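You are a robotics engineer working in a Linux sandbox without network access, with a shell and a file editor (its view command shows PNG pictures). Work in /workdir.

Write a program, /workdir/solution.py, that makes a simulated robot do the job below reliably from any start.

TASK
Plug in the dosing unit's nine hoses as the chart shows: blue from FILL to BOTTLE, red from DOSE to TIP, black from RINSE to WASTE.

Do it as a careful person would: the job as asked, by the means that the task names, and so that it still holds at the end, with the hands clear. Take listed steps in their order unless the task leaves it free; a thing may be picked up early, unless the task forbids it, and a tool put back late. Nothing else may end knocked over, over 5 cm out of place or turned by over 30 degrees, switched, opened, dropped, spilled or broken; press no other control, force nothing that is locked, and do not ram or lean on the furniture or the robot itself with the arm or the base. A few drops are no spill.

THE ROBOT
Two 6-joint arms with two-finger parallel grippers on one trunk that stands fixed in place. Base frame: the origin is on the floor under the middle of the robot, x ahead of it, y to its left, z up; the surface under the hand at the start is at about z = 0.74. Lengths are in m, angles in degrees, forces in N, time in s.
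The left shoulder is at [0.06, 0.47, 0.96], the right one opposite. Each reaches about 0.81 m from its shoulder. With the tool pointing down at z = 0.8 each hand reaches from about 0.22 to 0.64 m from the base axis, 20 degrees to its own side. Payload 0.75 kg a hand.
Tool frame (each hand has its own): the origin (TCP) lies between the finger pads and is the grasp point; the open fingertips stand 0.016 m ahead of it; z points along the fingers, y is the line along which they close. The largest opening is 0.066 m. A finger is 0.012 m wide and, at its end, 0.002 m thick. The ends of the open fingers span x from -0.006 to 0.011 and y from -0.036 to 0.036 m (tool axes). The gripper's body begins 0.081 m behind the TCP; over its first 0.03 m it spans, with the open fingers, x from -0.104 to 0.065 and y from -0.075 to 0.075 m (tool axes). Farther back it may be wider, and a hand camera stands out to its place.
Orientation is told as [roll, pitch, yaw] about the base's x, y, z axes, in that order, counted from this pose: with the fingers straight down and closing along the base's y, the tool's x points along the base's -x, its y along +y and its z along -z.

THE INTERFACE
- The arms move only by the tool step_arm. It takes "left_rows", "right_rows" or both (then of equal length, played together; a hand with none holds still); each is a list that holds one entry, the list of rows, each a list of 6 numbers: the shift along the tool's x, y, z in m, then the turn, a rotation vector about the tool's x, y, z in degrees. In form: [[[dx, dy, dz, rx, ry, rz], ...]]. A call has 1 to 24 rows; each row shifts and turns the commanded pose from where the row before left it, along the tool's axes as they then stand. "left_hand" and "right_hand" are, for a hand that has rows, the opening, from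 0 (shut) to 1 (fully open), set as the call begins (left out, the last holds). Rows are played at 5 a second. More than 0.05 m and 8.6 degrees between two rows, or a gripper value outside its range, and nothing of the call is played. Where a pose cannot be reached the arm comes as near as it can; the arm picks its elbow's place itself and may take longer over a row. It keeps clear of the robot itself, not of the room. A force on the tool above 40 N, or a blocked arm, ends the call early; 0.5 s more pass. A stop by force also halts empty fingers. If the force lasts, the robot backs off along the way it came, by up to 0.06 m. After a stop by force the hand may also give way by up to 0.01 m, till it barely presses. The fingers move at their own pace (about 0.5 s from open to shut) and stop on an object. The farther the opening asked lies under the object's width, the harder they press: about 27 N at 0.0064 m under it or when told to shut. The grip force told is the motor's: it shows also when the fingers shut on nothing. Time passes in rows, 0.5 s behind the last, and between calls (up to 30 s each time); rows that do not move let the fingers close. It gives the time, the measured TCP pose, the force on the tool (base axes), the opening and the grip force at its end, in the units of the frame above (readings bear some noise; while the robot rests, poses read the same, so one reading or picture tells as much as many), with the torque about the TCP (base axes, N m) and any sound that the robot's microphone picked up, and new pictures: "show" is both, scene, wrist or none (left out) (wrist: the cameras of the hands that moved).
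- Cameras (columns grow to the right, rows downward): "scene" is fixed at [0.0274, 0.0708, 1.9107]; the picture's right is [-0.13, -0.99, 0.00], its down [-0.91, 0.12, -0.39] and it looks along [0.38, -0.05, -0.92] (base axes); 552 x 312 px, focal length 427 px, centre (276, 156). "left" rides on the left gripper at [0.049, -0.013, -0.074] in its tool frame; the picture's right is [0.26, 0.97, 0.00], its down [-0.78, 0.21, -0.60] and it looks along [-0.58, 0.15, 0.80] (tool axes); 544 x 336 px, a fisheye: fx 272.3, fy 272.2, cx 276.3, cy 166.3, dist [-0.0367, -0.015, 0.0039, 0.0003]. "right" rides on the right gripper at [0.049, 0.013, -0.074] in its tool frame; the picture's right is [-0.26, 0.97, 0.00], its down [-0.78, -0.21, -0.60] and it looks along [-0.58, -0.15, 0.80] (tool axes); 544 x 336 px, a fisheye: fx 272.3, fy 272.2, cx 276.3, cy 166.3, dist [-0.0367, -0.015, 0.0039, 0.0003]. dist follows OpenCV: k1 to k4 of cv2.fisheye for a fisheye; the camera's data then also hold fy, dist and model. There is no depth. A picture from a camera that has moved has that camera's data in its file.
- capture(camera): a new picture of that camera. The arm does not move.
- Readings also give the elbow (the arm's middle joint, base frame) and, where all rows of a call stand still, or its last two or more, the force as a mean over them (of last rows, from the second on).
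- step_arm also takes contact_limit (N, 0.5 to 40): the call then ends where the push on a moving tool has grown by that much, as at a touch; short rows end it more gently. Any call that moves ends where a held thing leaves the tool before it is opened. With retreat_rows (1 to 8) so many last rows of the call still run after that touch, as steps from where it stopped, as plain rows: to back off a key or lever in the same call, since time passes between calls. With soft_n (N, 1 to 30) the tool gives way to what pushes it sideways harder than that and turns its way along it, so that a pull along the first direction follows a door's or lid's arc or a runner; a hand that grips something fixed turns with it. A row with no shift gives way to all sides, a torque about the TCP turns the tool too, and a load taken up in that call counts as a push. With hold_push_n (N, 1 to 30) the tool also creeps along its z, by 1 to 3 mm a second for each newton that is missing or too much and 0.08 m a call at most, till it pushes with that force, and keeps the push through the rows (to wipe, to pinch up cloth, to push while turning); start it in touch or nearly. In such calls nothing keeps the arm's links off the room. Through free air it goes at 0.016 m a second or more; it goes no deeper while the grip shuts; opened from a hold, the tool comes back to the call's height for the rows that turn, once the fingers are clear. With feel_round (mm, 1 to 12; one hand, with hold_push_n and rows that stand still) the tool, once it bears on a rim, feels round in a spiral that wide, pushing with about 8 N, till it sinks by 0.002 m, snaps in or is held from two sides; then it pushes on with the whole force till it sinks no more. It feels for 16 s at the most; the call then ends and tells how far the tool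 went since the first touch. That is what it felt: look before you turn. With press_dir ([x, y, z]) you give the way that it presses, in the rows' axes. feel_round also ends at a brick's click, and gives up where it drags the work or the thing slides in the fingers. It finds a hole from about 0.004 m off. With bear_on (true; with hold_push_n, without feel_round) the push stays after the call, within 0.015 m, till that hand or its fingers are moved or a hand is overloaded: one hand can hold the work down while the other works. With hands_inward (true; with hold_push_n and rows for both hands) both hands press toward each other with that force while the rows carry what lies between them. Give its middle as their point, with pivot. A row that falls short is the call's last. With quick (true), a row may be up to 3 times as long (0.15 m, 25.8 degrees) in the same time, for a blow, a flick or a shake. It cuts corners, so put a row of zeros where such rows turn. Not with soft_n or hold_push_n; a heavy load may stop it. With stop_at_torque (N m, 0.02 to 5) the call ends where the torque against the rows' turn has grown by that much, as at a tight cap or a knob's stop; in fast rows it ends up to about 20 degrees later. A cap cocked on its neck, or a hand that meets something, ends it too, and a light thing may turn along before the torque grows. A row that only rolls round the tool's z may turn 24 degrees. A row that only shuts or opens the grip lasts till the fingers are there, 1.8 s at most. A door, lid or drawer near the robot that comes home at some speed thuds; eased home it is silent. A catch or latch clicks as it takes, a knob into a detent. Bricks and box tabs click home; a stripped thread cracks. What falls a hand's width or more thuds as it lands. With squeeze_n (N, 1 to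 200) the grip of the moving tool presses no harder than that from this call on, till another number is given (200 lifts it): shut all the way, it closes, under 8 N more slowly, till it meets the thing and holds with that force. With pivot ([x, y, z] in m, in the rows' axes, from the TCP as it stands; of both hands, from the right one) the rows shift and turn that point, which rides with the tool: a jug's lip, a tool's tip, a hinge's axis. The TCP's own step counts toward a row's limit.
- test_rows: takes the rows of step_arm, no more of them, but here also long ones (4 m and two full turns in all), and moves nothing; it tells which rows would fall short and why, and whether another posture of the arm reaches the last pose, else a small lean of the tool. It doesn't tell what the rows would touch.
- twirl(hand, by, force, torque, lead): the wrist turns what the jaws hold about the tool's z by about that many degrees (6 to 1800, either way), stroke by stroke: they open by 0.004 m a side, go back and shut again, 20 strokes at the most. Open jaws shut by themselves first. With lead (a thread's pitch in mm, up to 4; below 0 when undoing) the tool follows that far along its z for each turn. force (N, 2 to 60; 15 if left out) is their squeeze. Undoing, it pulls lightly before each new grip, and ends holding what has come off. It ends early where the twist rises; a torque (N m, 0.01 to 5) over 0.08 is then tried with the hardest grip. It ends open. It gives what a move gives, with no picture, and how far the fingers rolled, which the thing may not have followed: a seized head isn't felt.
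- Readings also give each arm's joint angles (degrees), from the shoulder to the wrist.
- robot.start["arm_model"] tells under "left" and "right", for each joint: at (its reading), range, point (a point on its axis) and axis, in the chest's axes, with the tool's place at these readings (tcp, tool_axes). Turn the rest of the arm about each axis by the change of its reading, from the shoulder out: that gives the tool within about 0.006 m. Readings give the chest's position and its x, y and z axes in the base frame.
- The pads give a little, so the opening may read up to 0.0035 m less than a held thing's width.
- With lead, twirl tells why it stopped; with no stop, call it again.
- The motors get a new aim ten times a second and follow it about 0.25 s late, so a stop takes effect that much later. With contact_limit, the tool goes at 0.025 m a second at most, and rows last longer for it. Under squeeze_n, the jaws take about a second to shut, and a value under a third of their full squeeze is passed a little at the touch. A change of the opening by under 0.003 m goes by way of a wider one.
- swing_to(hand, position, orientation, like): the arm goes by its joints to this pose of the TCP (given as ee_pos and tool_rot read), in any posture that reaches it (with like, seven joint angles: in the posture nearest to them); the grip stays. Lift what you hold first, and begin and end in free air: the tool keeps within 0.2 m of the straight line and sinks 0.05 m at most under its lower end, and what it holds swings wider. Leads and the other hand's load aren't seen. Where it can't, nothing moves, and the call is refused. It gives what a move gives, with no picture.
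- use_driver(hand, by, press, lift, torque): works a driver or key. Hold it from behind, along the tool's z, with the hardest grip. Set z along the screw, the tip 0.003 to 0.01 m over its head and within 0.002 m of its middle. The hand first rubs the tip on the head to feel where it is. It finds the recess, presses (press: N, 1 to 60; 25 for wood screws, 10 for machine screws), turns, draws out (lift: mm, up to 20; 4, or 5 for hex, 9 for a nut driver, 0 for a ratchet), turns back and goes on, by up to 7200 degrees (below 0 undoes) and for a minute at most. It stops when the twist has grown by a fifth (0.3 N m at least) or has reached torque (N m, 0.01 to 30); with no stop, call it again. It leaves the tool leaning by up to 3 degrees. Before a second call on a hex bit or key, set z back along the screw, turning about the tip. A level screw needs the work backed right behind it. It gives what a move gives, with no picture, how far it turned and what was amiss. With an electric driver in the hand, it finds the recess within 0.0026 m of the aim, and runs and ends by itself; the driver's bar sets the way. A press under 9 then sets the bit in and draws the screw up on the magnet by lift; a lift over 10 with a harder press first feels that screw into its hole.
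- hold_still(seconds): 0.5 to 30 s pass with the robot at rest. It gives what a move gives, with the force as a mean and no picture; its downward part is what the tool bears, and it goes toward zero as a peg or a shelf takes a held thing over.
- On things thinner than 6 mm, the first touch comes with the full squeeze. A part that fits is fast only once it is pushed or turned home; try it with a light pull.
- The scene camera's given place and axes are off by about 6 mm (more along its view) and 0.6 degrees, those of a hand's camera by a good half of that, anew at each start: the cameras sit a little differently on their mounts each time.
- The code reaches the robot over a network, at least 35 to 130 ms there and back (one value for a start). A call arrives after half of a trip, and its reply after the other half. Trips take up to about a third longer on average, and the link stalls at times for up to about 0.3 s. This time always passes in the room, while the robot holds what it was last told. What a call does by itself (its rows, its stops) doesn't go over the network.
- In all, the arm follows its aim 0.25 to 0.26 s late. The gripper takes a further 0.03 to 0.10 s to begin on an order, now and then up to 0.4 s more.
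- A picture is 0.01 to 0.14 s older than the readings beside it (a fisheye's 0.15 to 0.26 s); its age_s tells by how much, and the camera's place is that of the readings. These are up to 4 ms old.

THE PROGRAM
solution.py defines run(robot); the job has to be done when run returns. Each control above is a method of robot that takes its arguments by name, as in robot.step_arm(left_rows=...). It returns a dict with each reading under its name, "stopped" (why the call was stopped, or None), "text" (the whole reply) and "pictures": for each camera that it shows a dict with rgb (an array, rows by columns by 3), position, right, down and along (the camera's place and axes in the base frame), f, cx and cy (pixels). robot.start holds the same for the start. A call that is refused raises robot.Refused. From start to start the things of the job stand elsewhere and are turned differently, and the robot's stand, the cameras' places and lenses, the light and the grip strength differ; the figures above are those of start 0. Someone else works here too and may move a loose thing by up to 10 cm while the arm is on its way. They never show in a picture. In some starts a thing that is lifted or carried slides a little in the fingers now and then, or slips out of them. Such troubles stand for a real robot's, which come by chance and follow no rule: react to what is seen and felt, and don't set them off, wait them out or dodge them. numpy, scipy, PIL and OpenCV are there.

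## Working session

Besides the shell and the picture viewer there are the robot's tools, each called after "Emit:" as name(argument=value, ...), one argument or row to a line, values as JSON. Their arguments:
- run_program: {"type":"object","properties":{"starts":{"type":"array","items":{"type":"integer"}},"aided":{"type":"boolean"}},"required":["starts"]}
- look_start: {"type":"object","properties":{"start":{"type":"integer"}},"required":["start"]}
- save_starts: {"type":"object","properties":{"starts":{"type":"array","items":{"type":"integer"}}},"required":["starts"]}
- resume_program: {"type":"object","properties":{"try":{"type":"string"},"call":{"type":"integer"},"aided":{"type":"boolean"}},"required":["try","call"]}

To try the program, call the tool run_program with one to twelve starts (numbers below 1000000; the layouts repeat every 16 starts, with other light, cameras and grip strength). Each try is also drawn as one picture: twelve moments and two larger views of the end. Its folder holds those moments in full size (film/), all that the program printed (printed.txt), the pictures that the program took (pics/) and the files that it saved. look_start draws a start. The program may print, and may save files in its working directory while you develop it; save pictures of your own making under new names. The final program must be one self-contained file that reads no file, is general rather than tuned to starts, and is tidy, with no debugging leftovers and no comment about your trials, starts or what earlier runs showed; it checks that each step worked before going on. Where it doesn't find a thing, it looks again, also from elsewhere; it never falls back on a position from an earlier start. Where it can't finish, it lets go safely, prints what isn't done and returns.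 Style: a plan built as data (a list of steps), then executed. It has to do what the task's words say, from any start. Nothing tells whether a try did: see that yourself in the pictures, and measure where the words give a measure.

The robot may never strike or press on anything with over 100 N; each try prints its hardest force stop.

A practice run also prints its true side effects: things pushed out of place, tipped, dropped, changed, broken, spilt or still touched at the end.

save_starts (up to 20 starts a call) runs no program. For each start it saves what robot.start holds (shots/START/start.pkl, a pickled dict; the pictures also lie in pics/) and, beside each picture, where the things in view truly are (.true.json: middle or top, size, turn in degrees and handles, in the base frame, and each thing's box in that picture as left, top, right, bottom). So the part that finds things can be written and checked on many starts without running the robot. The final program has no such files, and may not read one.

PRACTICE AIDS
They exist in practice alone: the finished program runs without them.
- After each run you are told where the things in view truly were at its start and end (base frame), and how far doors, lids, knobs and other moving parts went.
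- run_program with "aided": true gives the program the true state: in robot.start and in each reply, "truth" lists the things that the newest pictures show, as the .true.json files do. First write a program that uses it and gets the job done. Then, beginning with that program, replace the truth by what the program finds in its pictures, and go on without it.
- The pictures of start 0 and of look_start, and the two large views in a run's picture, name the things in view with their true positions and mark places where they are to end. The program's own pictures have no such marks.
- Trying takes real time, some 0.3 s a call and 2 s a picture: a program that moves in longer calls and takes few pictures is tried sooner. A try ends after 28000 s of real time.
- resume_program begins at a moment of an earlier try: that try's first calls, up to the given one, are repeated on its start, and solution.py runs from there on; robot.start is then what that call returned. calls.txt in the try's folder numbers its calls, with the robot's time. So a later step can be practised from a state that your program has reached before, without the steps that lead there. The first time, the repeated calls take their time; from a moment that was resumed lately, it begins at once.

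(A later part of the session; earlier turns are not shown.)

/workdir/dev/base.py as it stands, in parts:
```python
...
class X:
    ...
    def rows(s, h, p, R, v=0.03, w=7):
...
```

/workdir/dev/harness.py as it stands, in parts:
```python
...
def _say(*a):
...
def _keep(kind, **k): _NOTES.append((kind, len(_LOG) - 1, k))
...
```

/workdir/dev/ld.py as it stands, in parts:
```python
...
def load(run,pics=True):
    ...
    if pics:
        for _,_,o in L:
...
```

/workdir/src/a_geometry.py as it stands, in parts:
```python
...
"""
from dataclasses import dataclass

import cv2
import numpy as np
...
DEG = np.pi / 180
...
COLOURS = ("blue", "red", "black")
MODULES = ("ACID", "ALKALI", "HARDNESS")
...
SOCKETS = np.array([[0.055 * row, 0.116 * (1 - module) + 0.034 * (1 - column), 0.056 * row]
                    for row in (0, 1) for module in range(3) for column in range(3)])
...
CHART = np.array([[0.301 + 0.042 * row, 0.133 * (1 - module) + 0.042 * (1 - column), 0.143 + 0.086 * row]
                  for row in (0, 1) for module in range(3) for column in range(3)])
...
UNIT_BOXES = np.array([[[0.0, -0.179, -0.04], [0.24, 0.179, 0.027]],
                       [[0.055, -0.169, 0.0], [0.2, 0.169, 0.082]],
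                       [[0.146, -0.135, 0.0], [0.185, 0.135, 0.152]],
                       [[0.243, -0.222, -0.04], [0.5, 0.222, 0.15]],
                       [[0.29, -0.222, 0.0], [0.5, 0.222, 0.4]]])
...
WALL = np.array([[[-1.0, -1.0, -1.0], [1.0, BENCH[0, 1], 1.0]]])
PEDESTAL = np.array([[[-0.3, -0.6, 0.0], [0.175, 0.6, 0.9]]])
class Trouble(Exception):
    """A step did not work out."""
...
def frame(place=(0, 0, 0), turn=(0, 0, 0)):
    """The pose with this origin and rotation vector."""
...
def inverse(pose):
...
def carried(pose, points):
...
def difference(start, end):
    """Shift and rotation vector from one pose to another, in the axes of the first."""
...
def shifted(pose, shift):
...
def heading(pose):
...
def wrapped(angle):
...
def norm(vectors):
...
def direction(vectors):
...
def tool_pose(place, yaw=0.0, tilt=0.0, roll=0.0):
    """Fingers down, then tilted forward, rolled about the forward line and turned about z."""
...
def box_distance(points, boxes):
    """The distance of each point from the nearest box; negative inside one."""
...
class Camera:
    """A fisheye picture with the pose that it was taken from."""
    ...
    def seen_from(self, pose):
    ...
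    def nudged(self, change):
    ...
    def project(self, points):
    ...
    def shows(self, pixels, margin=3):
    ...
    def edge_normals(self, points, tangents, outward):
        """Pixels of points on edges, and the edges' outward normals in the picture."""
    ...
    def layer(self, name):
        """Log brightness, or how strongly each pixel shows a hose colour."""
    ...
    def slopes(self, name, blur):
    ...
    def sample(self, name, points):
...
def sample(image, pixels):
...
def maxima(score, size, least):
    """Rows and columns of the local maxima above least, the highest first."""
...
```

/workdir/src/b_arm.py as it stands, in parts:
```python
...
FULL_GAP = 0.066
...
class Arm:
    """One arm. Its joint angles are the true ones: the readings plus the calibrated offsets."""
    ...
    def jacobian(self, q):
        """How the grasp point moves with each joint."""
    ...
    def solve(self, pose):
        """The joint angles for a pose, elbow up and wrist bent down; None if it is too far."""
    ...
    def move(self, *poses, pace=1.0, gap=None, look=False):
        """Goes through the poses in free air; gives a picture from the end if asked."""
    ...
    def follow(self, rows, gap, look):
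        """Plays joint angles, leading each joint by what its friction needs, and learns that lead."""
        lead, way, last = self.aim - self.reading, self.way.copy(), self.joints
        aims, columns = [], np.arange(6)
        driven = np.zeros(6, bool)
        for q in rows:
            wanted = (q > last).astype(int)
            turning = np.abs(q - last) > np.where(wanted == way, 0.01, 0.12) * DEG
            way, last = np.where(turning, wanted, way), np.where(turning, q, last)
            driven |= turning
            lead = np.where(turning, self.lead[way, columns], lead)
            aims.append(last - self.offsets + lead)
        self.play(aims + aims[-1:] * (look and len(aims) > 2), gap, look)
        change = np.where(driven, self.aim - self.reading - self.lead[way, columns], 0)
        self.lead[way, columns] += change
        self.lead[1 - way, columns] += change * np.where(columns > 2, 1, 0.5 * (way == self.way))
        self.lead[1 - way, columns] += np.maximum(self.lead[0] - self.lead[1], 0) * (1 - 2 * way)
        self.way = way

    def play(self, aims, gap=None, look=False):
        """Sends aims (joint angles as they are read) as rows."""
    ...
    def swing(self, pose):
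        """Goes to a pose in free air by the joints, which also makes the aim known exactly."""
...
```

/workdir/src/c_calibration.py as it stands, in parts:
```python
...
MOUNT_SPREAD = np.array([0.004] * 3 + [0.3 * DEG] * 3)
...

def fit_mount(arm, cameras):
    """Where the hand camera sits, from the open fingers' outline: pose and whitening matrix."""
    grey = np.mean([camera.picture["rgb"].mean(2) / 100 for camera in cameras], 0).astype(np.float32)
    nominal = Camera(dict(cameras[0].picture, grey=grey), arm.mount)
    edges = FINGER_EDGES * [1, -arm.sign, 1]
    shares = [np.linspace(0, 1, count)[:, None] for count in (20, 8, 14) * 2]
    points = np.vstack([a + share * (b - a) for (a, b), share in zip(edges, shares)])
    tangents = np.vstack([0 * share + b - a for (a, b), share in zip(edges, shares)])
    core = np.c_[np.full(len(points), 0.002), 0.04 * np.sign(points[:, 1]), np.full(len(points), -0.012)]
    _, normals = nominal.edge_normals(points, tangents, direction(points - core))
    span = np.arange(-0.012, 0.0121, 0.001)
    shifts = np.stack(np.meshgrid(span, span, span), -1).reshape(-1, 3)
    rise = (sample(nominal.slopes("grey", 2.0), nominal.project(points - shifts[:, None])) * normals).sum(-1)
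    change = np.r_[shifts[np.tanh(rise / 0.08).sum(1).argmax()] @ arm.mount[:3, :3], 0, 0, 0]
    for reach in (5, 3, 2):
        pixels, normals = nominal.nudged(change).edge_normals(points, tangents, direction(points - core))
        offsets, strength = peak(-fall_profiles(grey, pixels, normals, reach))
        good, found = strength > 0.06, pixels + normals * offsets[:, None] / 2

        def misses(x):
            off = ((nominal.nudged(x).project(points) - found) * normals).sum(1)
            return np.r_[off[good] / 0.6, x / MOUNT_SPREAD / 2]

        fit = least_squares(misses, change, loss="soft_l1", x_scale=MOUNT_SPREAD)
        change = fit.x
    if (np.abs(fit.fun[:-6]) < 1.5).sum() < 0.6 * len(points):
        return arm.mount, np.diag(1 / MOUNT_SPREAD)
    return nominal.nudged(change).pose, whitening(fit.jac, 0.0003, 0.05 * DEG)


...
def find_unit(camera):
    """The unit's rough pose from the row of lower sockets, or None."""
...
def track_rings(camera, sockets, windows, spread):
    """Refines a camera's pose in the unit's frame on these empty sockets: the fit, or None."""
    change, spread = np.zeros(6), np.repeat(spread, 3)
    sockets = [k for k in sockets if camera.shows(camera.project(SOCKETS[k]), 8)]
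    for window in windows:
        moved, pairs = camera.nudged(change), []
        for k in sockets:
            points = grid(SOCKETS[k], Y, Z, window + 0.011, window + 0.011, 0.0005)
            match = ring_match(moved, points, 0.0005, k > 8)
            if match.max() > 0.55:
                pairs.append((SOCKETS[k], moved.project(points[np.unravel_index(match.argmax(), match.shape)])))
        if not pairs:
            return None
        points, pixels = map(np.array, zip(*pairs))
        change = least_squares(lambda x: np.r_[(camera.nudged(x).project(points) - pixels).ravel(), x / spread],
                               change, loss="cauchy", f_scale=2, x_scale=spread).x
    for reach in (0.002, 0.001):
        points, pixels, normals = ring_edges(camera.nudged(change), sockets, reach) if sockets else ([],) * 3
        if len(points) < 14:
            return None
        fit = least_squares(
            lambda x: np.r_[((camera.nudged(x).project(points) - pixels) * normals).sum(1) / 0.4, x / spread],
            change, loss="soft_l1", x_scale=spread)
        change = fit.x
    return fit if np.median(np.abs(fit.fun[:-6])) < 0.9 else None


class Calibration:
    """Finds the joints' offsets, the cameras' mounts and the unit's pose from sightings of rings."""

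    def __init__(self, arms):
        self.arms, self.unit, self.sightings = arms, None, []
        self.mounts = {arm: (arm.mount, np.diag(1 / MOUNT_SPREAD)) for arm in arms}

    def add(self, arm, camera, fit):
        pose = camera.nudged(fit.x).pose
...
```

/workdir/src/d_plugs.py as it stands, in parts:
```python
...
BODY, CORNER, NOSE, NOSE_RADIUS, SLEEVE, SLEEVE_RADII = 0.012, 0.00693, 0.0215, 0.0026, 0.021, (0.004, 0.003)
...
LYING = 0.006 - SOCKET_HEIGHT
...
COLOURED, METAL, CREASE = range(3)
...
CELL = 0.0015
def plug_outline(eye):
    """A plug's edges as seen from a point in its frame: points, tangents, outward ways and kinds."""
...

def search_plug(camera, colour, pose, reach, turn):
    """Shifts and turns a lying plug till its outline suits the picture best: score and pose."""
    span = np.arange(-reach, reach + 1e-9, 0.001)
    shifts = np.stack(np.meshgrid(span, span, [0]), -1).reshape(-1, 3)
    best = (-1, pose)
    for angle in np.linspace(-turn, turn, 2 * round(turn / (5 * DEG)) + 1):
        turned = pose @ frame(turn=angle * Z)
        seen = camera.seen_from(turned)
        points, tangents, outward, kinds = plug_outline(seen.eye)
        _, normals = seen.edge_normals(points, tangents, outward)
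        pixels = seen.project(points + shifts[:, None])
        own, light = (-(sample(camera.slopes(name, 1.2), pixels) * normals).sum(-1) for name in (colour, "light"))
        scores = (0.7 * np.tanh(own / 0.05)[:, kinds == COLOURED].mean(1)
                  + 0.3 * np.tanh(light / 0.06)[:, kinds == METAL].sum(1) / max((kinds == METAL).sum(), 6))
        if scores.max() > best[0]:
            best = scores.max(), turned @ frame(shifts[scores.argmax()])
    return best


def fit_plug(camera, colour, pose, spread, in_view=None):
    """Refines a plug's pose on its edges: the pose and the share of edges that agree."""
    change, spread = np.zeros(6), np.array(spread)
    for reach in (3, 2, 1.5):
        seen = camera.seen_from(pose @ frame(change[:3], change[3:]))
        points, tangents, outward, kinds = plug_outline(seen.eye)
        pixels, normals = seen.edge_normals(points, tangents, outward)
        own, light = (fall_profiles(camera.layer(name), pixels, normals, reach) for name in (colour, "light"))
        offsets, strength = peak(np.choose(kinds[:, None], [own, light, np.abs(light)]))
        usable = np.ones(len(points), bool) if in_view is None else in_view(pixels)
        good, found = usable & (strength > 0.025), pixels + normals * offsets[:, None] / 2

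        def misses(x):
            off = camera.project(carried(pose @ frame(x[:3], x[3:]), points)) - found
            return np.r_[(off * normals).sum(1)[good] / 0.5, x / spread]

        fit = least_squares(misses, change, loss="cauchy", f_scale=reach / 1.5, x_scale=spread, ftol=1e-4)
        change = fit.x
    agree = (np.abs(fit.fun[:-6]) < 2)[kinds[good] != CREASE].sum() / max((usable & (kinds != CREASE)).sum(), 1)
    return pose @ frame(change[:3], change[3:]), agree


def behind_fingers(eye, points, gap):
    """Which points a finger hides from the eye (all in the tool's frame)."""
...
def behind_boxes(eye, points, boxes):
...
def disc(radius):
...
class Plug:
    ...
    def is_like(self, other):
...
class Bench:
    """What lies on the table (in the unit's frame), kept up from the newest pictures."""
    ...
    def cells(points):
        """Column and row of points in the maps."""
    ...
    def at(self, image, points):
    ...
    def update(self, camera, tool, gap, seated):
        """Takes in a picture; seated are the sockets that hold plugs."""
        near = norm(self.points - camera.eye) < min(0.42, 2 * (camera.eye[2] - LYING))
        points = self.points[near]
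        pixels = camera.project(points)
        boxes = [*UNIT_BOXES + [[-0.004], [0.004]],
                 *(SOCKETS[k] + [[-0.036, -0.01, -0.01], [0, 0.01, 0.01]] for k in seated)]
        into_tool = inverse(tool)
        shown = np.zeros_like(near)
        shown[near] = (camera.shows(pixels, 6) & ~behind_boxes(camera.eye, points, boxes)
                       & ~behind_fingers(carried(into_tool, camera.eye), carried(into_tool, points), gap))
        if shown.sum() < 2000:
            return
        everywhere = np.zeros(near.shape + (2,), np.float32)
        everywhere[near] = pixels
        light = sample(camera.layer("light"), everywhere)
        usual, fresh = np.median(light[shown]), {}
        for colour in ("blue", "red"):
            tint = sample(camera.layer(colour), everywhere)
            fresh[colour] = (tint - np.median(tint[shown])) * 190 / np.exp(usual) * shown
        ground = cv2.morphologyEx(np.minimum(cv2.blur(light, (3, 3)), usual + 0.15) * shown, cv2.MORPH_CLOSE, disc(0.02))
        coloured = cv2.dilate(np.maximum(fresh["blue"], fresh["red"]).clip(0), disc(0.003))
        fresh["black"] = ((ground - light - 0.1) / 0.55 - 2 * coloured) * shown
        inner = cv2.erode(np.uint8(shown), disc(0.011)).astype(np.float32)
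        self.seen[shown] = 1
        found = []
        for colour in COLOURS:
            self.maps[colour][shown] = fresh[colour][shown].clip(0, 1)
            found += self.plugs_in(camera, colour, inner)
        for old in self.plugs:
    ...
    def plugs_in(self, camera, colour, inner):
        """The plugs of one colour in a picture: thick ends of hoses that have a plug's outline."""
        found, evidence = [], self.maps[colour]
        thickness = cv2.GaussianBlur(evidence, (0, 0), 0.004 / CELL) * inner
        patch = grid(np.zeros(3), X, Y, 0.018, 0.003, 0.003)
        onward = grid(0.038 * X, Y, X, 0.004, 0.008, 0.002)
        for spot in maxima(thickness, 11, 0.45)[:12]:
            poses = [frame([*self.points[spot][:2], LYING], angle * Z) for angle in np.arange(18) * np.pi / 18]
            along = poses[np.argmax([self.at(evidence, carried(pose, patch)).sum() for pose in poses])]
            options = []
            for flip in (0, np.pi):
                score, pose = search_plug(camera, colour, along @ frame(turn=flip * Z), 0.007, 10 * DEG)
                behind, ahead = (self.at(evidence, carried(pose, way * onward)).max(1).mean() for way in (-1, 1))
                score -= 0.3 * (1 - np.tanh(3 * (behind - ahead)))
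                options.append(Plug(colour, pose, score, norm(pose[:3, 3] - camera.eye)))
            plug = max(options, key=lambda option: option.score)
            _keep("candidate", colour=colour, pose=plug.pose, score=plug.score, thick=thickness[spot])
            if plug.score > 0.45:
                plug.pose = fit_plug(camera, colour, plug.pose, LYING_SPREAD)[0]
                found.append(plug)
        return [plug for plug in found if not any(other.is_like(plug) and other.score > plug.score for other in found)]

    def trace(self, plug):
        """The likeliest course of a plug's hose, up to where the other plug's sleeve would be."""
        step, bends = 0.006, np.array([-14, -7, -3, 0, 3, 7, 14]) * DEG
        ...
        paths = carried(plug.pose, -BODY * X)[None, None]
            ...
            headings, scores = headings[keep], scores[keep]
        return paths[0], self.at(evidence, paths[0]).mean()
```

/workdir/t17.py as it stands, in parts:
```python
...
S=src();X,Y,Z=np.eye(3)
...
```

View /workdir/v/a.png

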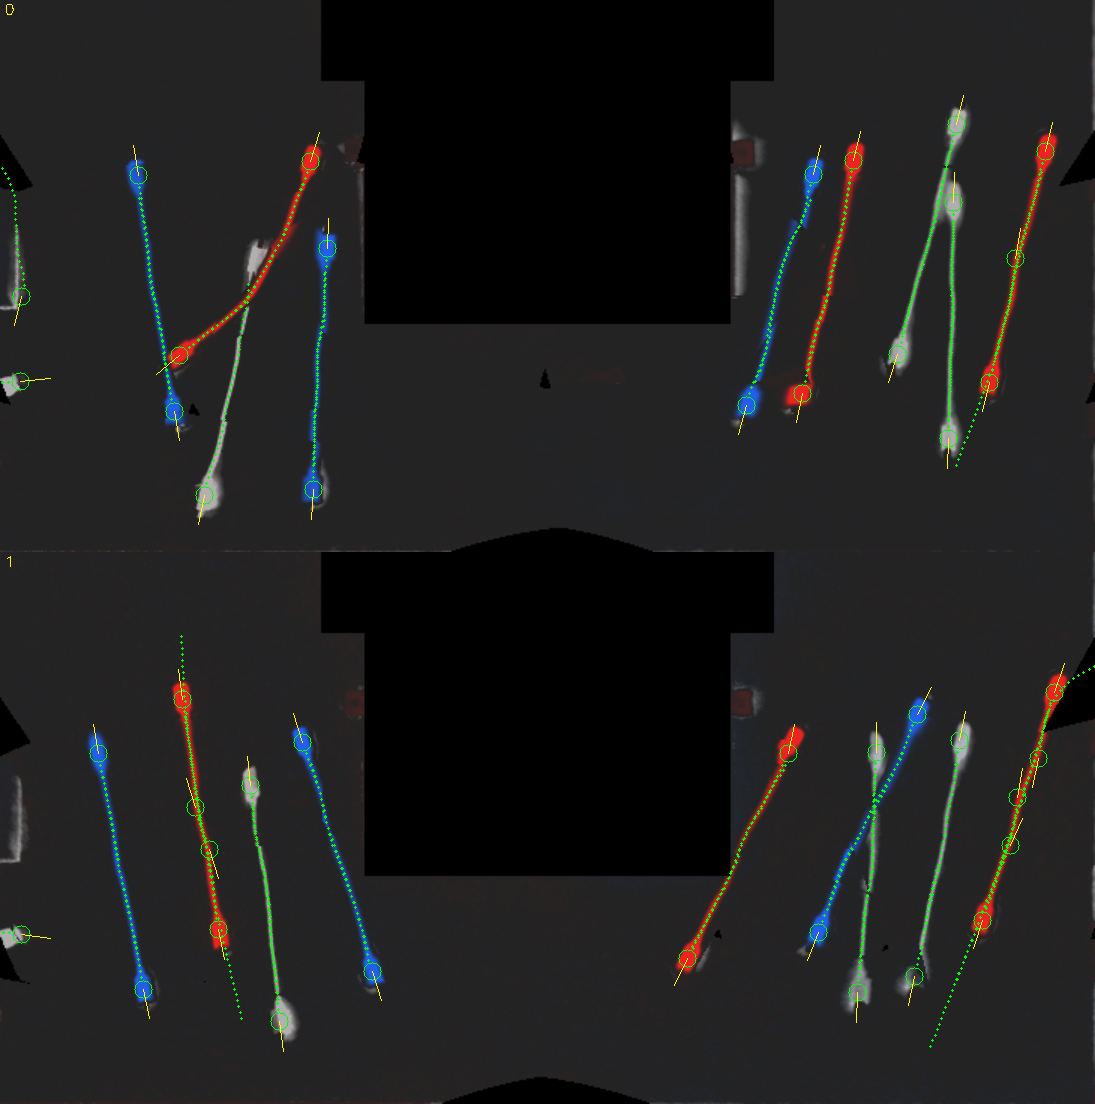

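```bash
cd /workdir && python3 - <<'E'
s=open('src/d_plugs.py').read()
s=s.replace('''        boxes = [*UNIT_BOXES + [[-0.004], [0.004]],
                 *(SOCKETS[k] + [[-0.036, -0.01, -0.01], [0, 0.01, 0.01]] for k in seated)]
        into_tool = inverse(tool)
        shown = np.zeros_like(near)
        shown[near] = (camera.shows(pixels, 6) & ~behind_boxes(camera.eye, points, boxes)
                       & ~behind_fingers(carried(into_tool, camera.eye), carried(into_tool, points), gap))
''','''        plug_boxes = [SOCKETS[k] + [[-0.036, -0.01, -0.01], [0, 0.01, 0.01]] for k in seated]
        into_tool = inverse(tool)
        shown, by_unit = np.zeros_like(near), np.zeros_like(near)
        by_unit[near] = behind_boxes(camera.eye, points, UNIT_BOXES + [[-0.004], [0.004]])
        shown[near] = (camera.shows(pixels, 6) & ~by_unit[near] & ~behind_boxes(camera.eye, points, plug_boxes)
                       & ~behind_fingers(carried(into_tool, camera.eye), carried(into_tool, points), gap))
''')
s=s.replace('''        for colour in ("blue", "red"):
            tint = sample(camera.layer(colour), everywhere)
            fresh[colour] = (tint - np.median(tint[shown])) * 190 / np.exp(usual) * shown
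        ground = cv2.morphologyEx(np.minimum(cv2.blur(light, (3, 3)), usual + 0.15) * shown, cv2.MORPH_CLOSE, disc(0.02))
''','''        for colour, gain in (("blue", 190), ("red", 150)):
            tint = sample(camera.layer(colour), everywhere)
            fresh[colour] = (tint - np.median(tint[shown])) * gain / np.exp(usual) * shown
        # The unit counts as dark, so that the shadow at its foot is not taken for a hose.
        ground = np.where(shown, np.minimum(cv2.blur(light, (3, 3)), usual + 0.15), (usual - 0.1) * ~by_unit)
        ground = cv2.morphologyEx(ground.astype(np.float32), cv2.MORPH_CLOSE, disc(0.02))
''')
s=s.replace("maxima(thickness, 11, 0.45)[:12]",'maxima(thickness, 11, 0.45 if colour == "black" else 0.62)[:12]')
a=s.index('def search_plug');b=s.index('def fit_plug')
s=s[:a]+'''def lattice(*reaches, step=0.001):
    """All points with coordinates up to these reaches either way."""
    spans = [np.arange(-round(reach / step), round(reach / step) + 1) * step for reach in reaches]
    return np.stack(np.meshgrid(*spans), -1).reshape(-1, len(reaches))


def search_plug(camera, colour, pose, reach, turn=(0, 0, 0)):
    """Shifts and turns a plug, so far along and about its axes, to suit the picture: score and pose."""
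    shifts, best = lattice(*reach), (-1, pose)
    for angles in lattice(*turn, step=5 * DEG):
        turned = pose @ frame(turn=angles)
        seen = camera.seen_from(turned)
        points, tangents, outward, kinds = plug_outline(seen.eye)
        _, normals = seen.edge_normals(points, tangents, outward)
        pixels = seen.project(points + shifts[:, None])
        own, light = (-(sample(camera.slopes(name, 1.2), pixels) * normals).sum(-1) for name in (colour, "light"))
        scores = (0.7 * np.tanh(own / 0.05)[:, kinds == COLOURED].mean(1)
                  + 0.3 * np.tanh(light / 0.06)[:, kinds == METAL].sum(1) / max((kinds == METAL).sum(), 6))
        if scores.max() > best[0]:
            best = scores.max(), turned @ frame(shifts[scores.argmax()])
    return best


'''+s[b:]
s=s.replace("along @ frame(turn=flip * Z), 0.007, 10 * DEG)","along @ frame(turn=flip * Z),\n                                          (0.007, 0.007, 0), 10 * DEG * Z)")
s=s.replace("def fit_plug(camera, colour, pose, spread, in_view=None):","def fit_plug(camera, colour, pose, spread):")
s=s.replace('''        usable = np.ones(len(points), bool) if in_view is None else in_view(pixels)
        good, found = usable & (strength > 0.025), pixels''','''        good, found = strength > 0.025, pixels''')
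s=s.replace("max((usable & (kinds != CREASE)).sum(), 1)","(kinds != CREASE).sum()")
s=s.replace('''        return paths[0], self.at(evidence, paths[0]).mean()
''','''        return paths[0], np.tanh(2 * self.at(evidence, paths[0])).mean()

    def hoses(self, colour):
        """The plugs of a colour that have a hose, each with its course."""
        traced = [(plug, *self.trace(plug)) for plug in self.plugs if plug.colour == colour]
        return [(plug, course) for plug, course, evidence in traced if evidence > 0.55]

    def forget(self, plug, course):
        """Takes a hose that was lifted off the maps."""
        line = np.vstack([carried(plug.pose, NOSE * X), course, course[-1] + 6 * (course[-1] - course[-2])])
        cv2.polylines(self.maps[plug.colour], [np.int32(self.cells(line))], False, 0, round(0.022 / CELL))
        self.plugs = [other for other in self.plugs if other.colour != plug.colour
                      or norm(line[:, :2] - other.place[:2]).min() > 0.011]

    def room(self, pose, colour):
        """How far the table is free to both sides of a place on a hose; 0 if another lies across."""
        sides = np.arange(0.0105, 0.03, 0.001)
        beside = carried(pose, lattice(0.012, 0, 0, step=0.003)[:, None] + np.r_[sides, -sides][:, None] * Y)
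        taken = np.max([self.at(evidence, beside) for evidence in self.maps.values()], (0, 1)) > 0.5
        over = carried(pose, lattice(0.009, 0.006, 0, step=0.003))
        if any((self.at(self.maps[other], over) > 0.6).sum() > 2 for other in COLOURS if other != colour):
            return 0.0
        return np.r_[sides, sides][taken].min(initial=0.03)

    def crowding(self, place):
        """How much lies close round a place."""
        offsets = lattice(0.045, 0.045, 0, step=0.003)
        weights = np.exp(-(norm(offsets) / 0.025) ** 2)
        return sum(self.at(evidence, place + offsets) @ weights for evidence in self.maps.values()) / 30
''')
open('src/d_plugs.py','w').write(s)

s=open('src/c_calibration.py').read()
s=s.replace('''def fit_mount(arm, cameras):
    """Where the hand camera sits, from the open fingers' outline: pose and whitening matrix."""
    grey = np.mean([camera.picture["rgb"].mean(2) / 100 for camera in cameras], 0).astype(np.float32)
    nominal = Camera(dict(cameras[0].picture, grey=grey), arm.mount)
''','''def fit_mount(arm, picture):
    """Where the hand camera sits, from the open fingers' outline: pose and whitening matrix, or None."""
    grey = picture["rgb"].mean(2, dtype=np.float32) / 100
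    nominal = Camera(dict(picture, grey=grey), arm.mount)
''')
s=s.replace("        return arm.mount, np.diag(1 / MOUNT_SPREAD)\n    return nominal","        return None\n    return nominal")
s=s.replace('''class Calibration:''','''def read_chart(camera, module):
    """The columns of one module's lower and upper sockets for each colour, or None if unclear."""
    dots = CHART[[3 * module + column + 9 * row for row in (0, 1) for column in range(3)]]
    across, up = lattice(0.018, 0.018, step=0.002).T
    places = dots + (across[:, None] * Y + up[:, None] * direction(CHART[9] - CHART[0]))[:, None]
    if not camera.shows(camera.project(dots), 8).all():
        return None
    blue, red, light = (camera.sample(name, places) for name in ("blue", "red", "light"))
    paper = np.percentile(light, 70)
    blue, red = ((tint - np.median(tint)) * 230 / np.exp(paper) for tint in (blue, red))
    marks = np.array([blue, red, (paper - light) / 0.6 - 2 * np.maximum(blue, red).clip(0)])
    score, lower, upper = max((marks[range(3), :, lower].clip(None, marks[range(3), :, np.add(upper, 3)]).min(0).max(),
                               lower, upper) for lower in permutations(range(3)) for upper in permutations(range(3)))
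    _keep("chart", module=module, score=score, lower=lower, upper=upper)
    return dict(zip(COLOURS, zip(lower, upper))) if score > 0.4 else None


class Calibration:''')
open('src/c_calibration.py','w').write(s)
s=open('src/a_geometry.py').read()
s=s.replace("from dataclasses import dataclass\n","from dataclasses import dataclass\nfrom itertools import permutations, product\n")
open('src/a_geometry.py','w').write(s)
s=open('src/b_arm.py').read()
s=s.replace("        change = np.where(driven,","        _keep('lead', side=self.side, q=self.joints, lag=self.aim - self.reading, way=way, driven=driven, miss=rows[-1] - self.joints)\n        change = np.where(driven,")
open('src/b_arm.py','w').write(s)
E
cat > src/e_hand.py <<'E'
# ---------------------------------------------------------------- the hands at the unit

# A finger from tip to root: least and most x, how far it stands outside the gap, and z.
FINGER = np.array([[-0.006, 0.007, 0.003, 0.016], [-0.012, 0.016, 0.017, -0.02], [-0.022, 0.025, 0.036, -0.055]])
FINGER = np.vstack([np.linspace(FINGER[0], FINGER[1], 4)[:-1], np.linspace(FINGER[1], FINGER[2], 4)])
PALM = np.array([[-0.104, 0], [-0.104, 0.035], [-0.072, 0.055], [-0.04, 0.075], [0, 0.075], [0.03, 0.075], [0.07, 0.04]])
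HULL = np.array([[x, side * y, z] for x, y in PALM for side in (1, -1) for z in (-0.081, -0.12)]
                + [[x, y, -0.055] for x in (0.04, 0.07) for y in (-0.035, 0, 0.035)]
                + [[0.05 * np.cos(a), 0.05 * np.sin(a), -0.2] for a in np.arange(8) * np.pi / 4])
OBSTACLES = np.vstack([UNIT_BOXES, WALL])
TRAVEL = 0.115
STIFFNESS = np.array([90, 150, 160, 100, 100, 1000])


def finger_points(gap):
    return np.array([[x, side * (gap / 2 + out), z] for *ends, out, z in FINGER for x in ends for side in (1, -1)])


def raised(pose, height):
    return shifted(pose, max(height - pose[2, 3], 0) * Z)


def facing(tool):
    """The way that a hand looks: the heading of a plug that it holds."""
    return np.arctan2(-tool[0, 1], tool[1, 1])


class Hand:
    """An arm that is moved in the unit's frame and kept clear of the unit, the wall and the pedestal."""

    def __init__(self, arm, calibration):
        self.arm, self.calibration, self.sign = arm, calibration, arm.sign
        self.fix = np.eye(4)
        self.park_pose = tool_pose([0.34, 0.44 * arm.sign, 1.08])

    @property
    def unit(self):
        return self.calibration.unit @ self.fix

    @property
    def tool(self):
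        return inverse(self.unit) @ self.arm.pose()

    def margin(self, pose):
        return self.arm.margin(self.unit @ pose)

    def winding(self, pose):
        """Where a hand faces in a pose, counted past half a turn the way that the wrist gets there."""
        q = self.arm.solve(self.unit @ pose)
        rough = q[0] - q[5] - q[3] * np.cos(q[4])
        return rough + wrapped(facing(pose) - rough)

    def clearance(self, pose, gap):
        points = carried(pose, np.vstack([finger_points(gap), HULL]))
        return min(box_distance(points, OBSTACLES).min(), box_distance(carried(self.unit, points), PEDESTAL).min())

    def allows(self, pose, gap, spare=0.006):
        return self.margin(pose) >= 0 and self.clearance(pose, gap) >= spare

    def is_clear(self, route, gap):
        """Whether a route can be played, and keeps off everything as well as its ends do."""
        if any(self.margin(pose) < 0 for pose in route[:-1]):
            return False
        try:
            path = self.arm.path([self.unit @ pose for pose in route])
        except Trouble:
            return False
        spare = [self.clearance(inverse(self.unit) @ self.arm.pose(q), gap) for q in [*path[::2], path[-1]]]
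        return min(spare) >= min(0.012, spare[0] - 0.002, spare[-1] - 0.002)

    def first_clear(self, routes, gap):
        for route in routes:
            if self.is_clear(route, gap):
                return route
        raise Trouble(f"the {self.arm.side} hand finds no free way")

    def go(self, *poses, **options):
        camera = self.arm.move(*(self.unit @ pose for pose in poses), **options)
        return camera and camera.seen_from(self.unit)

    def hubs(self, start, end, height):
        """Two poses over the open table where the hand has room to turn from one pose to the other."""
        place = [-0.07, 0.3 * self.sign, height]
        return [shifted(pose, place - pose[:3, 3]) for pose in (start, end)]

    def travel(self, pose, look=False):
        """Takes the open hand to a pose, over all hoses."""
        start = self.tool
        step = difference(start, pose)
        routes = [[pose]] if norm(step[:3]) < 0.06 and norm(step[3:]) < 40 * DEG else []
        for height in (TRAVEL, 0.18, 0.25):
            up, over = raised(start, height), raised(pose, height)
            routes += [[up, over, pose], [up, *self.hubs(start, pose, height), over, pose]]
        routes.append([raised(start, TRAVEL), *self.hubs(start, pose, 0.18), pose])
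        return self.go(*self.first_clear(routes, FULL_GAP), gap=FULL_GAP, look=look)

    def settle(self, pose, tolerance, tries=4):
        for _ in range(tries):
            miss = difference(self.tool, pose)
            if norm(miss[:3]) < tolerance and norm(miss[3:]) < 1.5 * DEG:
                return
            self.go(pose)

    def view(self, point, height, yaw=0.0):
        """A pose from which the camera sees a point between the fingertips, or None."""
        for turn, tilt, share in product((0, 30, -30, 70, -70), (-12, 0, 12, 24), (1, 0.8)):
            pose = tool_pose([0, 0, 0], yaw + turn * DEG, tilt * DEG)
            eye = carried(pose, self.arm.mount[:3, 3])
            sight = carried(pose, 0.016 * Z) - eye
            pose = shifted(pose, point + sight * share * height / sight[2] - eye)
            if self.allows(pose, FULL_GAP, 0.02):
                return pose
        return None

    def nudge(self, shift, turn=(0, 0, 0), pushing=False):
        """Moves the aim by a shift and a turn; pushing, along the way that the soft joints give."""
        arm = self.arm
        aim = inverse(self.unit) @ arm.pose(arm.aim + arm.offsets)
        if pushing:
            slope = self.unit[:3, :3].T @ arm.jacobian(arm.joints)
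            give = slope / STIFFNESS @ slope[0]
            shift = shift + shift[0] * give / give[0] * [0, 0.5, 0.8]
        aim = frame(aim[:3, 3] + shift, turn) @ frame(-aim[:3, 3]) @ aim
        joints = arm.solve(self.unit @ aim)
        if joints is None:
            raise Trouble("a pose is out of reach")
        arm.play([joints - arm.offsets])

    def relax(self):
        """Takes the aim back to where the arm stands, so that it presses on nothing."""
        self.arm.play([self.arm.reading + self.arm.lead.mean(0)] * 2)

    def park(self):
        self.travel(inverse(self.unit) @ self.park_pose)


E
cat > src/f_job.py <<'E'
# ---------------------------------------------------------------- the job

# Poses of the right hand (place; yaw, tilt and roll in degrees) from which the rings are sighted.
FIRST_LOOKS = [([0.29, -0.14, 0.97], 15, 22), ([0.3, -0.2, 1.0], 0, 15), ([0.28, -0.06, 1.02], 30, 22)]
SIGHTINGS = [([-0.09, -0.1, 0.13], 0, 10, 0), ([-0.07, -0.15, 0.06], 35, 15, -15), ([-0.06, -0.04, 0.06], -25, 20, 15),
             ([-0.04, -0.12, 0.035], 0, 25, 0), ([0.0, -0.12, 0.11], -10, 0, 20), ([-0.1, -0.25, 0.14], 50, 25, 0)]
STATIONS = [(-0.13, 0.25), (0.1, 0.26), (0.1, 0.42), (-0.13, 0.42)]
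MORE_STATIONS = [(-0.13, 0.09), (-0.13, -0.06), (-0.04, 0.2), (0.18, 0.33), (-0.02, 0.34), (-0.19, 0.3)]
HELD_GAP = (0.0095, 0.0147)
SNAP_DEPTH, HOME_DEPTH = 0.0072, 0.0085
CARRY = 0.255
ATTEMPTS = 6


@dataclass
class Step:
    """One plug to seat. A lower socket takes a loose hose, an upper one that hose's free end."""
    hand: Hand
    colour: str
    socket: int
    partner: int
    fan: float

    @property
    def upper(self):
        return self.socket > 8

    def __str__(self):
        name = ("BOTTLE", "TIP", "WASTE", "FILL", "DOSE", "RINSE")[COLOURS.index(self.colour) + 3 * self.upper]
        return f"{self.colour} hose into {MODULES[self.socket % 9 // 3]} {name}"


@dataclass
class Grasp:
    plug: Plug
    course: np.ndarray
    hold: np.ndarray
    gap: float
    cost: float

    @property
    def pose(self):
        return self.plug.pose @ self.hold

    @property
    def hover(self):
        return self.plug.pose @ shifted(self.hold, [-0.035, 0, 0.065])


def hold_on(twist, tilt, roll, gap):
    """The tool's pose in a lying plug's frame, with its lowest fingertip just off the table."""
    hold = tool_pose([0, 0, 0], twist, tilt, roll)
    lift = -carried(hold, finger_points(gap)[:4])[:, 2].min() - 0.006
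    return shifted(hold, -hold[:3, 2] * lift / -hold[2, 2])


def seat(socket, depth):
    """The pose of a plug whose nose is so deep in a socket."""
    return frame(SOCKETS[socket] + (depth - NOSE) * X)


def unrolled(held):
    """A plug's pose in the tool's frame, with its y along the line of the fingers' closing."""
    level = held.copy()
    level[:3, 2] = direction(np.cross(held[:3, 0], Y))
    level[:3, 1] = np.cross(level[:3, 2], held[:3, 0])
    return level


class Job:
    def __init__(self, robot):
        self.robot = robot
        arms = [Arm(robot, side) for side in ("left", "right")]
        self.calibration = Calibration(arms)
        self.hands = [Hand(arm, self.calibration) for arm in arms]
        self.bench = Bench()
        self.chart, self.seated, self.laid, self.misses = {}, {}, {}, []
        self.busy = None

    # ------------------------------------------------------------ getting ready

    def prepare(self):
        for hand in self.hands:
            hand.arm.swing(hand.park_pose)
        for hand in self.hands:
            self.busy = hand
            self.calibrate(hand)
            self.survey(hand, STATIONS)
            hand.park()
        self.busy = None
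        if len(self.chart) < len(MODULES):
            raise Trouble("the chart could not be read")

    def sight(self, hand, camera, windows, spread):
        """Adds a picture of the rings to the calibration, and reads what it shows of the chart."""
        fit = track_rings(camera, range(len(SOCKETS)), windows, spread)
        if fit is None:
            return False
        self.calibration.add(hand.arm, camera, fit)
        self.calibration.update()
        for module in set(range(len(MODULES))) - set(self.chart):
            reading = read_chart(camera.nudged(fit.x), module)
            if reading:
                self.chart[module] = reading
        return True

    def calibrate(self, hand):
        arm, mirror = hand.arm, np.array([1, -hand.sign, 1])
        mount = fit_mount(arm, self.robot.start["pictures"][arm.side])
        for place, yaw, tilt in FIRST_LOOKS:
            pose = tool_pose(place * mirror, -hand.sign * yaw * DEG, tilt * DEG)
            camera = arm.move(pose, gap=FULL_GAP, look=True)
            mount, unit = mount or fit_mount(arm, camera.picture), find_unit(camera)
            if mount is None or unit is None:
                continue
            self.calibration.mounts[arm], arm.mount = mount, mount[0]
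            if self.calibration.unit is None:
                self.calibration.unit = unit
            if self.sight(hand, camera.seen_from(unit), (0.014, 0.005), (0.02, 0.06)):
                break
        else:
            raise Trouble("the unit was not found")
        seen = 0
        for place, yaw, tilt, roll in SIGHTINGS:
            pose = tool_pose(place * mirror, -hand.sign * yaw * DEG, tilt * DEG, -hand.sign * roll * DEG)
            if hand.allows(pose, FULL_GAP):
                seen += self.sight(hand, hand.go(pose, look=True), (0.014, 0.005), (0.01, 0.04))
        _say("calibrated", arm.side, seen, arm.offsets / DEG, self.calibration.unit[:3, 3] * 1000, self.calibration.fit.cost, self.chart.keys())
        if seen < 3:
            raise Trouble("the sockets were not seen well enough")

    def look(self, hand, pose):
        if pose is None:
            return None
        camera = hand.travel(pose, look=True)
        self.bench.update(camera, hand.tool, FULL_GAP, self.seated)
        _keep("look", side=hand.arm.side, pose=camera.pose, tool=hand.tool, seated=dict(self.seated), plugs=[(p.colour, p.pose, p.score) for p in self.bench.plugs])
        return camera

    def survey(self, hand, stations):
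        for x, y in stations:
            self.look(hand, hand.view([x, y * hand.sign, LYING], 0.26))

    def plan(self):
        """The middle module first; in each the lower sockets, from the side that the hoses are laid to."""
        steps = []
        for module, hand in product((1, 2, 0), self.hands):
            pairs = [(3 * module + lower, 9 + 3 * module + upper, colour)
                     for colour, (lower, upper) in self.chart[module].items() if self.hand_for(module, colour) is hand]
            pairs.sort(key=lambda pair: hand.sign * pair[0])
            fans = np.array([92, 76, 60] if module != 1 else [78, 62, 50]) * DEG
            steps += [Step(hand, colour, lower, upper, fan) for (lower, upper, colour), fan in zip(pairs, fans)]
            pairs.sort(key=lambda pair: -hand.sign * pair[1])
            steps += [Step(hand, colour, upper, lower, 0.0) for lower, upper, colour in pairs]
        return steps

    def hand_for(self, module, colour):
        """Each outer module has its own hand; the middle one that with more hose of the colour."""
        if module == 1:
            length = self.bench.maps[colour] > 0.5
            ends = sum(np.sign(plug.place[1]) for plug, _ in self.bench.hoses(colour))
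            return self.hands[int(ends + 2 * np.sign(self.bench.points[length, 1]).mean() < 0)]
        return self.hands[module // 2]

    # ------------------------------------------------------------ picking up

    def candidates(self, step):
        """The plugs that would do for a step, with their hoses' courses."""
        hoses = self.bench.hoses(step.colour)
        tied = [SOCKETS[k] - 0.034 * X for k, colour in self.seated.items()
                if colour == step.colour and self.partners[k] not in self.seated]
        gaps = [min((norm(course[-6:, :2] - end[:2]).min() for end in tied), default=1.0) for _, course in hoses]
        if step.partner in self.seated:
            return [hose for hose, gap in zip(hoses, gaps) if gap < 0.06 and gap == min(gaps)]
        return [hose for hose, gap in zip(hoses, gaps) if gap > 0.06]

    def grasp_of(self, hand, plug, course, tied):
        """The best way to take a plug, or None. A tied hose must not be twisted on the way in."""
        room = self.bench.room(plug.pose, plug.colour)
        gap = float(np.clip(2 * (room - 0.0045), 0.021, 0.032))
        base = (1 - plug.score + 3 * max(0.02 - room, 0) / 0.02 + 10 * max(abs(plug.place[1]) - 0.42, 0)
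                + sum(norm(plug.place - miss) < 0.025 for miss in self.misses))
        options = sorted((abs(twist) / 25 + abs(tilt - 20) / 25 + abs(roll) / 12, twist, tilt, roll) for twist, tilt, roll
                         in product((0, 6, -6, 12, -12), (20, 13, 27), (0, 11, -11)))
        for cost, *angles in options:
            grasp = Grasp(plug, course, hold_on(*np.radians(angles), gap), gap, base + cost)
            if not (hand.margin(grasp.pose) > 1.5 * DEG and hand.allows(grasp.pose, gap)
                    and hand.allows(grasp.hover, FULL_GAP)):
                continue
            winding = hand.winding(grasp.pose)
            if abs(winding - hand.winding(grasp.hover)) < 1 and not (tied and abs(winding) > 200 * DEG):
                return grasp
        return None

    def best_grasp(self, step):
        grasps = [self.grasp_of(step.hand, *hose, step.partner in self.seated) for hose in self.candidates(step)]
        return min((grasp for grasp in grasps if grasp), key=lambda grasp: grasp.cost, default=None)

    def approach(self, step):
        """Hovers over the plug for a step, once a picture from there has shown that it can be taken."""
        hand, searches = step.hand, [STATIONS, MORE_STATIONS[:2], MORE_STATIONS[2:]]
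        if step.partner in self.laid:
            middle = (self.laid.pop(step.partner) * 2 + SOCKETS[step.partner]) / 3
            outward = middle - SOCKETS[step.partner]
            self.look(hand, hand.view([*middle[:2], LYING], 0.24, np.arctan2(outward[1], outward[0])))
        target = None
        for _ in range(10):
            grasp = self.best_grasp(step)
            if target and any(plug.is_like(target.plug) for plug in self.bench.plugs):
                here = [self.grasp_of(hand, *hose, step.partner in self.seated) for hose in self.candidates(step)
                        if hose[0].is_like(target.plug)]
                if here and here[0] and here[0].cost < grasp.cost + 0.4:
                    grasp = here[0]
                    if abs(hand.winding(grasp.pose) - hand.winding(hand.tool)) < 30 * DEG:
                        return grasp
            target = grasp
            if grasp:
                _say("hover", grasp.plug.place * 1000, heading(grasp.plug.pose) / DEG, "cost", grasp.cost, "gap", grasp.gap * 1000)
                self.look(hand, grasp.hover)
            elif searches:
                _say("search")
                self.survey(hand, searches.pop(0))
            else:
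                break
        raise Trouble(f"no {step.colour} plug lies where it can be taken")

    def relocate(self, camera, plug):
        """Finds a lying plug again from close by."""
        score, pose = search_plug(camera, plug.colour, plug.pose, (0.005, 0.005, 0), 5 * DEG * Z)
        pose, agree = fit_plug(camera, plug.colour, pose, (0.003, 0.003, 0.0012, 0.01, 0.02, 0.1))
        _say("  relocate", difference(plug.pose, pose)[:3] * 1000, difference(plug.pose, pose)[3:] / DEG, "z", (pose[2, 3] - LYING) * 1000, score, agree)
        _keep("plug", pose=camera.pose, colour=plug.colour, plug=pose)
        if score < 0.5:
            raise Trouble("the plug is no longer where it lay")
        plug.pose = frame(pose[:3, 3], heading(pose) * Z)

    def pick(self, hand, grasp):
        """Takes a plug and lifts it a little; gives its pose in the tool's frame."""
        self.misses.append(grasp.plug.place)
        above = shifted(grasp.pose, 0.015 * Z)
        self.relocate(hand.go(shifted(above, 0.015 * Z), above, pace=0.6, gap=grasp.gap, look=True), grasp.plug)
        hand.settle(shifted(grasp.pose, 0.012 * Z), 0.0012)
        self.relocate(hand.go(grasp.pose, pace=0.2, look=True), grasp.plug)
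        hand.settle(grasp.pose, 0.0012, 2)
        miss = carried(inverse(grasp.plug.pose), hand.tool[:3, 3]) - grasp.hold[:3, 3]
        _say("  down", miss * 1000, hand.arm.force)
        if np.abs(miss).max() > 0.003:
            raise Trouble("the fingers did not get round the plug")
        held = inverse(hand.tool) @ grasp.plug.pose
        held[1, 3], held[1, 0] = 0, 0
        held[:3, 0] = direction(held[:3, 0])
        hand.arm.grip(0.0)
        self.check_grip(hand)
        camera = hand.go(shifted(hand.tool, 0.03 * Z), pace=0.4, look=True)
        self.misses.pop()
        self.bench.forget(grasp.plug, grasp.course)
        return self.in_hand(hand, camera, grasp.plug.colour, unrolled(held))

    def check_grip(self, hand):
        if not HELD_GAP[0] < hand.arm.gap < HELD_GAP[1]:
            raise Trouble(f"the {hand.arm.side} hand does not hold a plug")

    def in_hand(self, hand, camera, colour, held):
        """Measures how the plug sits between the fingers."""
        self.check_grip(hand)
        camera = camera.at(hand.arm.mount)
        fitted, agree = fit_plug(camera, colour, held, (0.002, 0.0008, 0.001, 0.2, 0.05, 0.015))
        _say("  held", fitted[:3, 3] * 1000, "was", held[:3, 3] * 1000, difference(tool_pose([0, 0, 0], tilt=20 * DEG), inverse(fitted))[3:] / DEG, agree, hand.arm.gap)
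        _keep("held", side=hand.arm.side, pose=camera.pose, colour=colour, plug=fitted, prior=held)
        return unrolled(fitted)

    # ------------------------------------------------------------ carrying

    def landing(self, step):
        """Where the free plug of a hose that goes into a lower socket is best laid."""
        hand, options = step.hand, []
        for angle in np.arange(48, 101, 4) * DEG:
            chord = 0.235 - 0.017 * angle ** 2
            place = seat(step.socket, HOME_DEPTH)[:3, 3] + [-chord * np.cos(angle), hand.sign * chord * np.sin(angle), LYING]
            if box_distance(place, UNIT_BOXES) < 0.045:
                continue
            cost = abs(angle - step.fan) / (20 * DEG) + self.bench.crowding(place)
            cost += sum(2 * np.exp(-(norm(place - other) / 0.04) ** 2) for other in self.laid.values())
            for turn in (0, 20 * DEG):
                pose = frame(place, hand.sign * (np.pi - angle - turn) * Z) @ hold_on(0, 20 * DEG, 0, 0.03)
                cost += 0 if hand.allows(pose, 0.03) and abs(hand.winding(pose)) < 200 * DEG else 2
            options.append((cost, angle, place))
        _say("landing", min(options)[0], min(options)[1] / DEG, min(options)[2] * 1000)
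        return min(options)[2]

    def entry(self, hand, socket, held):
        """The turn of the plug about its axis that leaves the arm most room at a socket."""
        options = []
        for roll in np.array([0, 8, -8, 16, -16, 24, -24]) * DEG:
            poses = [seat(socket, depth) @ frame(turn=roll * X) @ inverse(held) for depth in (-0.015, HOME_DEPTH)]
            if hand.clearance(poses[1], HELD_GAP[1]) > 0.001:
                options.append((min(*map(hand.margin, poses), 10 * DEG) - 0.3 * abs(roll), roll))
        if not options or max(options)[0] < -8 * DEG:
            raise Trouble("the plug sits too askew in the fingers")
        return frame(turn=max(options)[1] * X)

    def carry_loose(self, step, grasp, held, before):
        """Lifts a hose clear, sets its free plug down beside the unit and leads the held one in."""
        hand, start, grip = step.hand, step.hand.tool, inverse(held)
        landing = self.landing(step)
        inward = direction((before[:3, 3] - 0.03 * X - landing) * [1, 1, 0])
        yaw = np.arctan2(inward[1], inward[0])
        arc = [frame(landing + radius * (np.cos(rise * DEG) * inward + np.sin(rise * DEG) * Z), share * yaw * Z) @ grip
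               for radius, rise, share in ((0.262, 78, 1), (0.218, 68, 1), (0.214, 50, 0.9), (0.205, 32, 0.5))]
        routes = []
        for share, hub in product((0.4, 0.2, 0, -0.2), (False, True)):
            place = start[:3, 3] + share * (grasp.course[-1] - grasp.plug.place)
            place[1:] = np.clip(place[1], -0.42, 0.42), CARRY
            top = shifted(start, place - start[:3, 3])
            routes.append([top, *(hand.hubs(start, arc[0], CARRY) if hub else []), arc[0]])
        hand.go(*hand.first_clear(routes, HELD_GAP[1]), pace=0.7)
        self.laid[step.socket] = landing
        return arc[1:] + [shifted(before, [-0.005, 0, 0.03])]

    def carry_tied(self, step, held, before):
        """The way for the free plug of a seated hose: round in a bow, over the other hoses."""
        hand, grip = step.hand, inverse(held)
        winding = hand.winding(hand.tool)
        side = np.sign(winding)
        lower, upper = SOCKETS[step.partner], SOCKETS[step.socket]
        bow = [frame([-0.065, lower[1] + 0.14 * side, 0.05], side * min(abs(winding), 50 * DEG) * Z) @ grip,
               frame([-0.04, upper[1] + 0.05 * side, 0.088], side * min(abs(winding), 15 * DEG) * Z) @ grip]
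        return [pose for pose in bow if hand.allows(pose, HELD_GAP[1])] + [shifted(before, [-0.01, 0, 0.025])]

    # ------------------------------------------------------------ plugging in

    def align(self, step, camera, held):
        """Corrects the unit's place from the rings in a picture and measures the plug again."""
        hand = step.hand
        near = [k for k in range(len(SOCKETS)) if k not in self.seated and norm(SOCKETS[k] - SOCKETS[step.socket]) < 0.13]
        fit = track_rings(camera, near, (), (0.0015, 0.006))
        _keep("align", side=hand.arm.side, pose=camera.pose, near=near, socket=step.socket, x=None if fit is None else fit.x)
        if fit is not None:
            hand.fix = hand.fix @ camera.pose @ inverse(camera.nudged(fit.x).pose)
        _say("  align", None if fit is None else len(fit.fun) - 6, (carried(hand.fix, SOCKETS[step.socket]) - SOCKETS[step.socket]) * 1000)
        return self.in_hand(hand, camera, step.colour, held)

    def push(self, hand, goal, held):
        """Pushes the plug along the socket's axis in short steps; whether it snapped in."""
        hand.arm.sounds.clear()
        pushed, waits, depth, centre = 0.0, 0, None, np.zeros(3)
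        for _ in range(40):
            plug = hand.tool @ held
            nose = carried(plug, NOSE * X) - carried(goal, NOSE * X)
            turn = Rotation.from_matrix(goal[:3, :3] @ plug[:3, :3].T).as_rotvec()
            if depth is not None and depth > -0.003:
                pushed = max(pushed + advance - (nose[0] - depth), 0)
            depth = nose[0]
            _say("    nose", nose * 1000, turn / DEG, "pushed", pushed * 1000, hand.arm.force, hand.arm.sounds)
            if any("snap" in sound for sound in hand.arm.sounds):
                hand.nudge(0.0015 * X, pushing=True)
                return True
            if depth > HOME_DEPTH + 0.003 or pushed > (0.012 if depth < 0.0015 else 0.022):
                return False
            self.check_grip(hand)
            sideways = (centre - nose) * [0, 1, 1]
            advance = 0.002 if depth > -0.002 else float(np.clip(-0.0015 - depth, 0.0015, 0.003))
            if -0.004 < depth < -0.001 and norm(sideways) > 0.0006 and waits < 6:
                advance, waits = 0.0, waits + 1
            hand.nudge(advance * X + sideways, 0.7 * turn, pushing=depth > -0.001)
        return False

    def insert(self, step, route, held):
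        hand = step.hand
        camera = hand.go(*route, pace=0.6, look=True)
        for aside in ([0, 0, 0], [0, 0, 0], [0, 0, 0.0013], [0, 0, -0.0013]):
            held = self.align(step, camera, held)
            roll = self.entry(hand, step.socket, held)
            ready = shifted(seat(step.socket, -0.006), aside) @ roll @ inverse(held)
            hand.go(ready, pace=0.3)
            hand.settle(ready, 0.001, 2)
            held = self.align(step, hand.arm.camera().seen_from(hand.unit), held)
            if self.push(hand, shifted(seat(step.socket, 0), aside) @ roll, held):
                return
            hand.relax()
            camera = hand.go(shifted(hand.tool, -0.018 * X), pace=0.15, look=True)
        raise Trouble("the plug would not go in")

    def release(self, step):
        hand = step.hand
        hand.relax()
        hand.arm.grip(0.025)
        self.seated[step.socket] = step.colour
        camera = hand.go(shifted(hand.tool, [-0.003, 0, 0.02]), shifted(hand.tool, [-0.02, 0, 0.05]), pace=0.4, look=True)
        score, pose = search_plug(camera, step.colour, seat(step.socket, HOME_DEPTH), (0.008, 0.002, 0.002))
        _keep("seated", pose=camera.pose, colour=step.colour, plug=pose, socket=step.socket)
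        _say("  seated", score, (pose[:3, 3] - seat(step.socket, 0)[:3, 3]) * 1000, hand.arm.sounds)

    def connect(self, step):
        hand = step.hand
        grasp = self.approach(step)
        held = self.pick(hand, grasp)
        before = seat(step.socket, -0.013) @ self.entry(hand, step.socket, held) @ inverse(held)
        if step.partner in self.seated:
            route = self.carry_tied(step, held, before)
        else:
            route = self.carry_loose(step, grasp, held, before)
        self.insert(step, route + [before], held)
        self.release(step)

    def recover(self, hand):
        """Lets go of whatever the hand holds and takes it up into free air."""
        arm = hand.arm
        hand.relax()
        arm.grip(0.026)
        up = raised(shifted(hand.tool, [0, 0, 0.02]), 0.05)
        if hand.margin(up) > 0:
            hand.go(up, pace=0.4)
        if not arm.synced:
            arm.swing(arm.pose())

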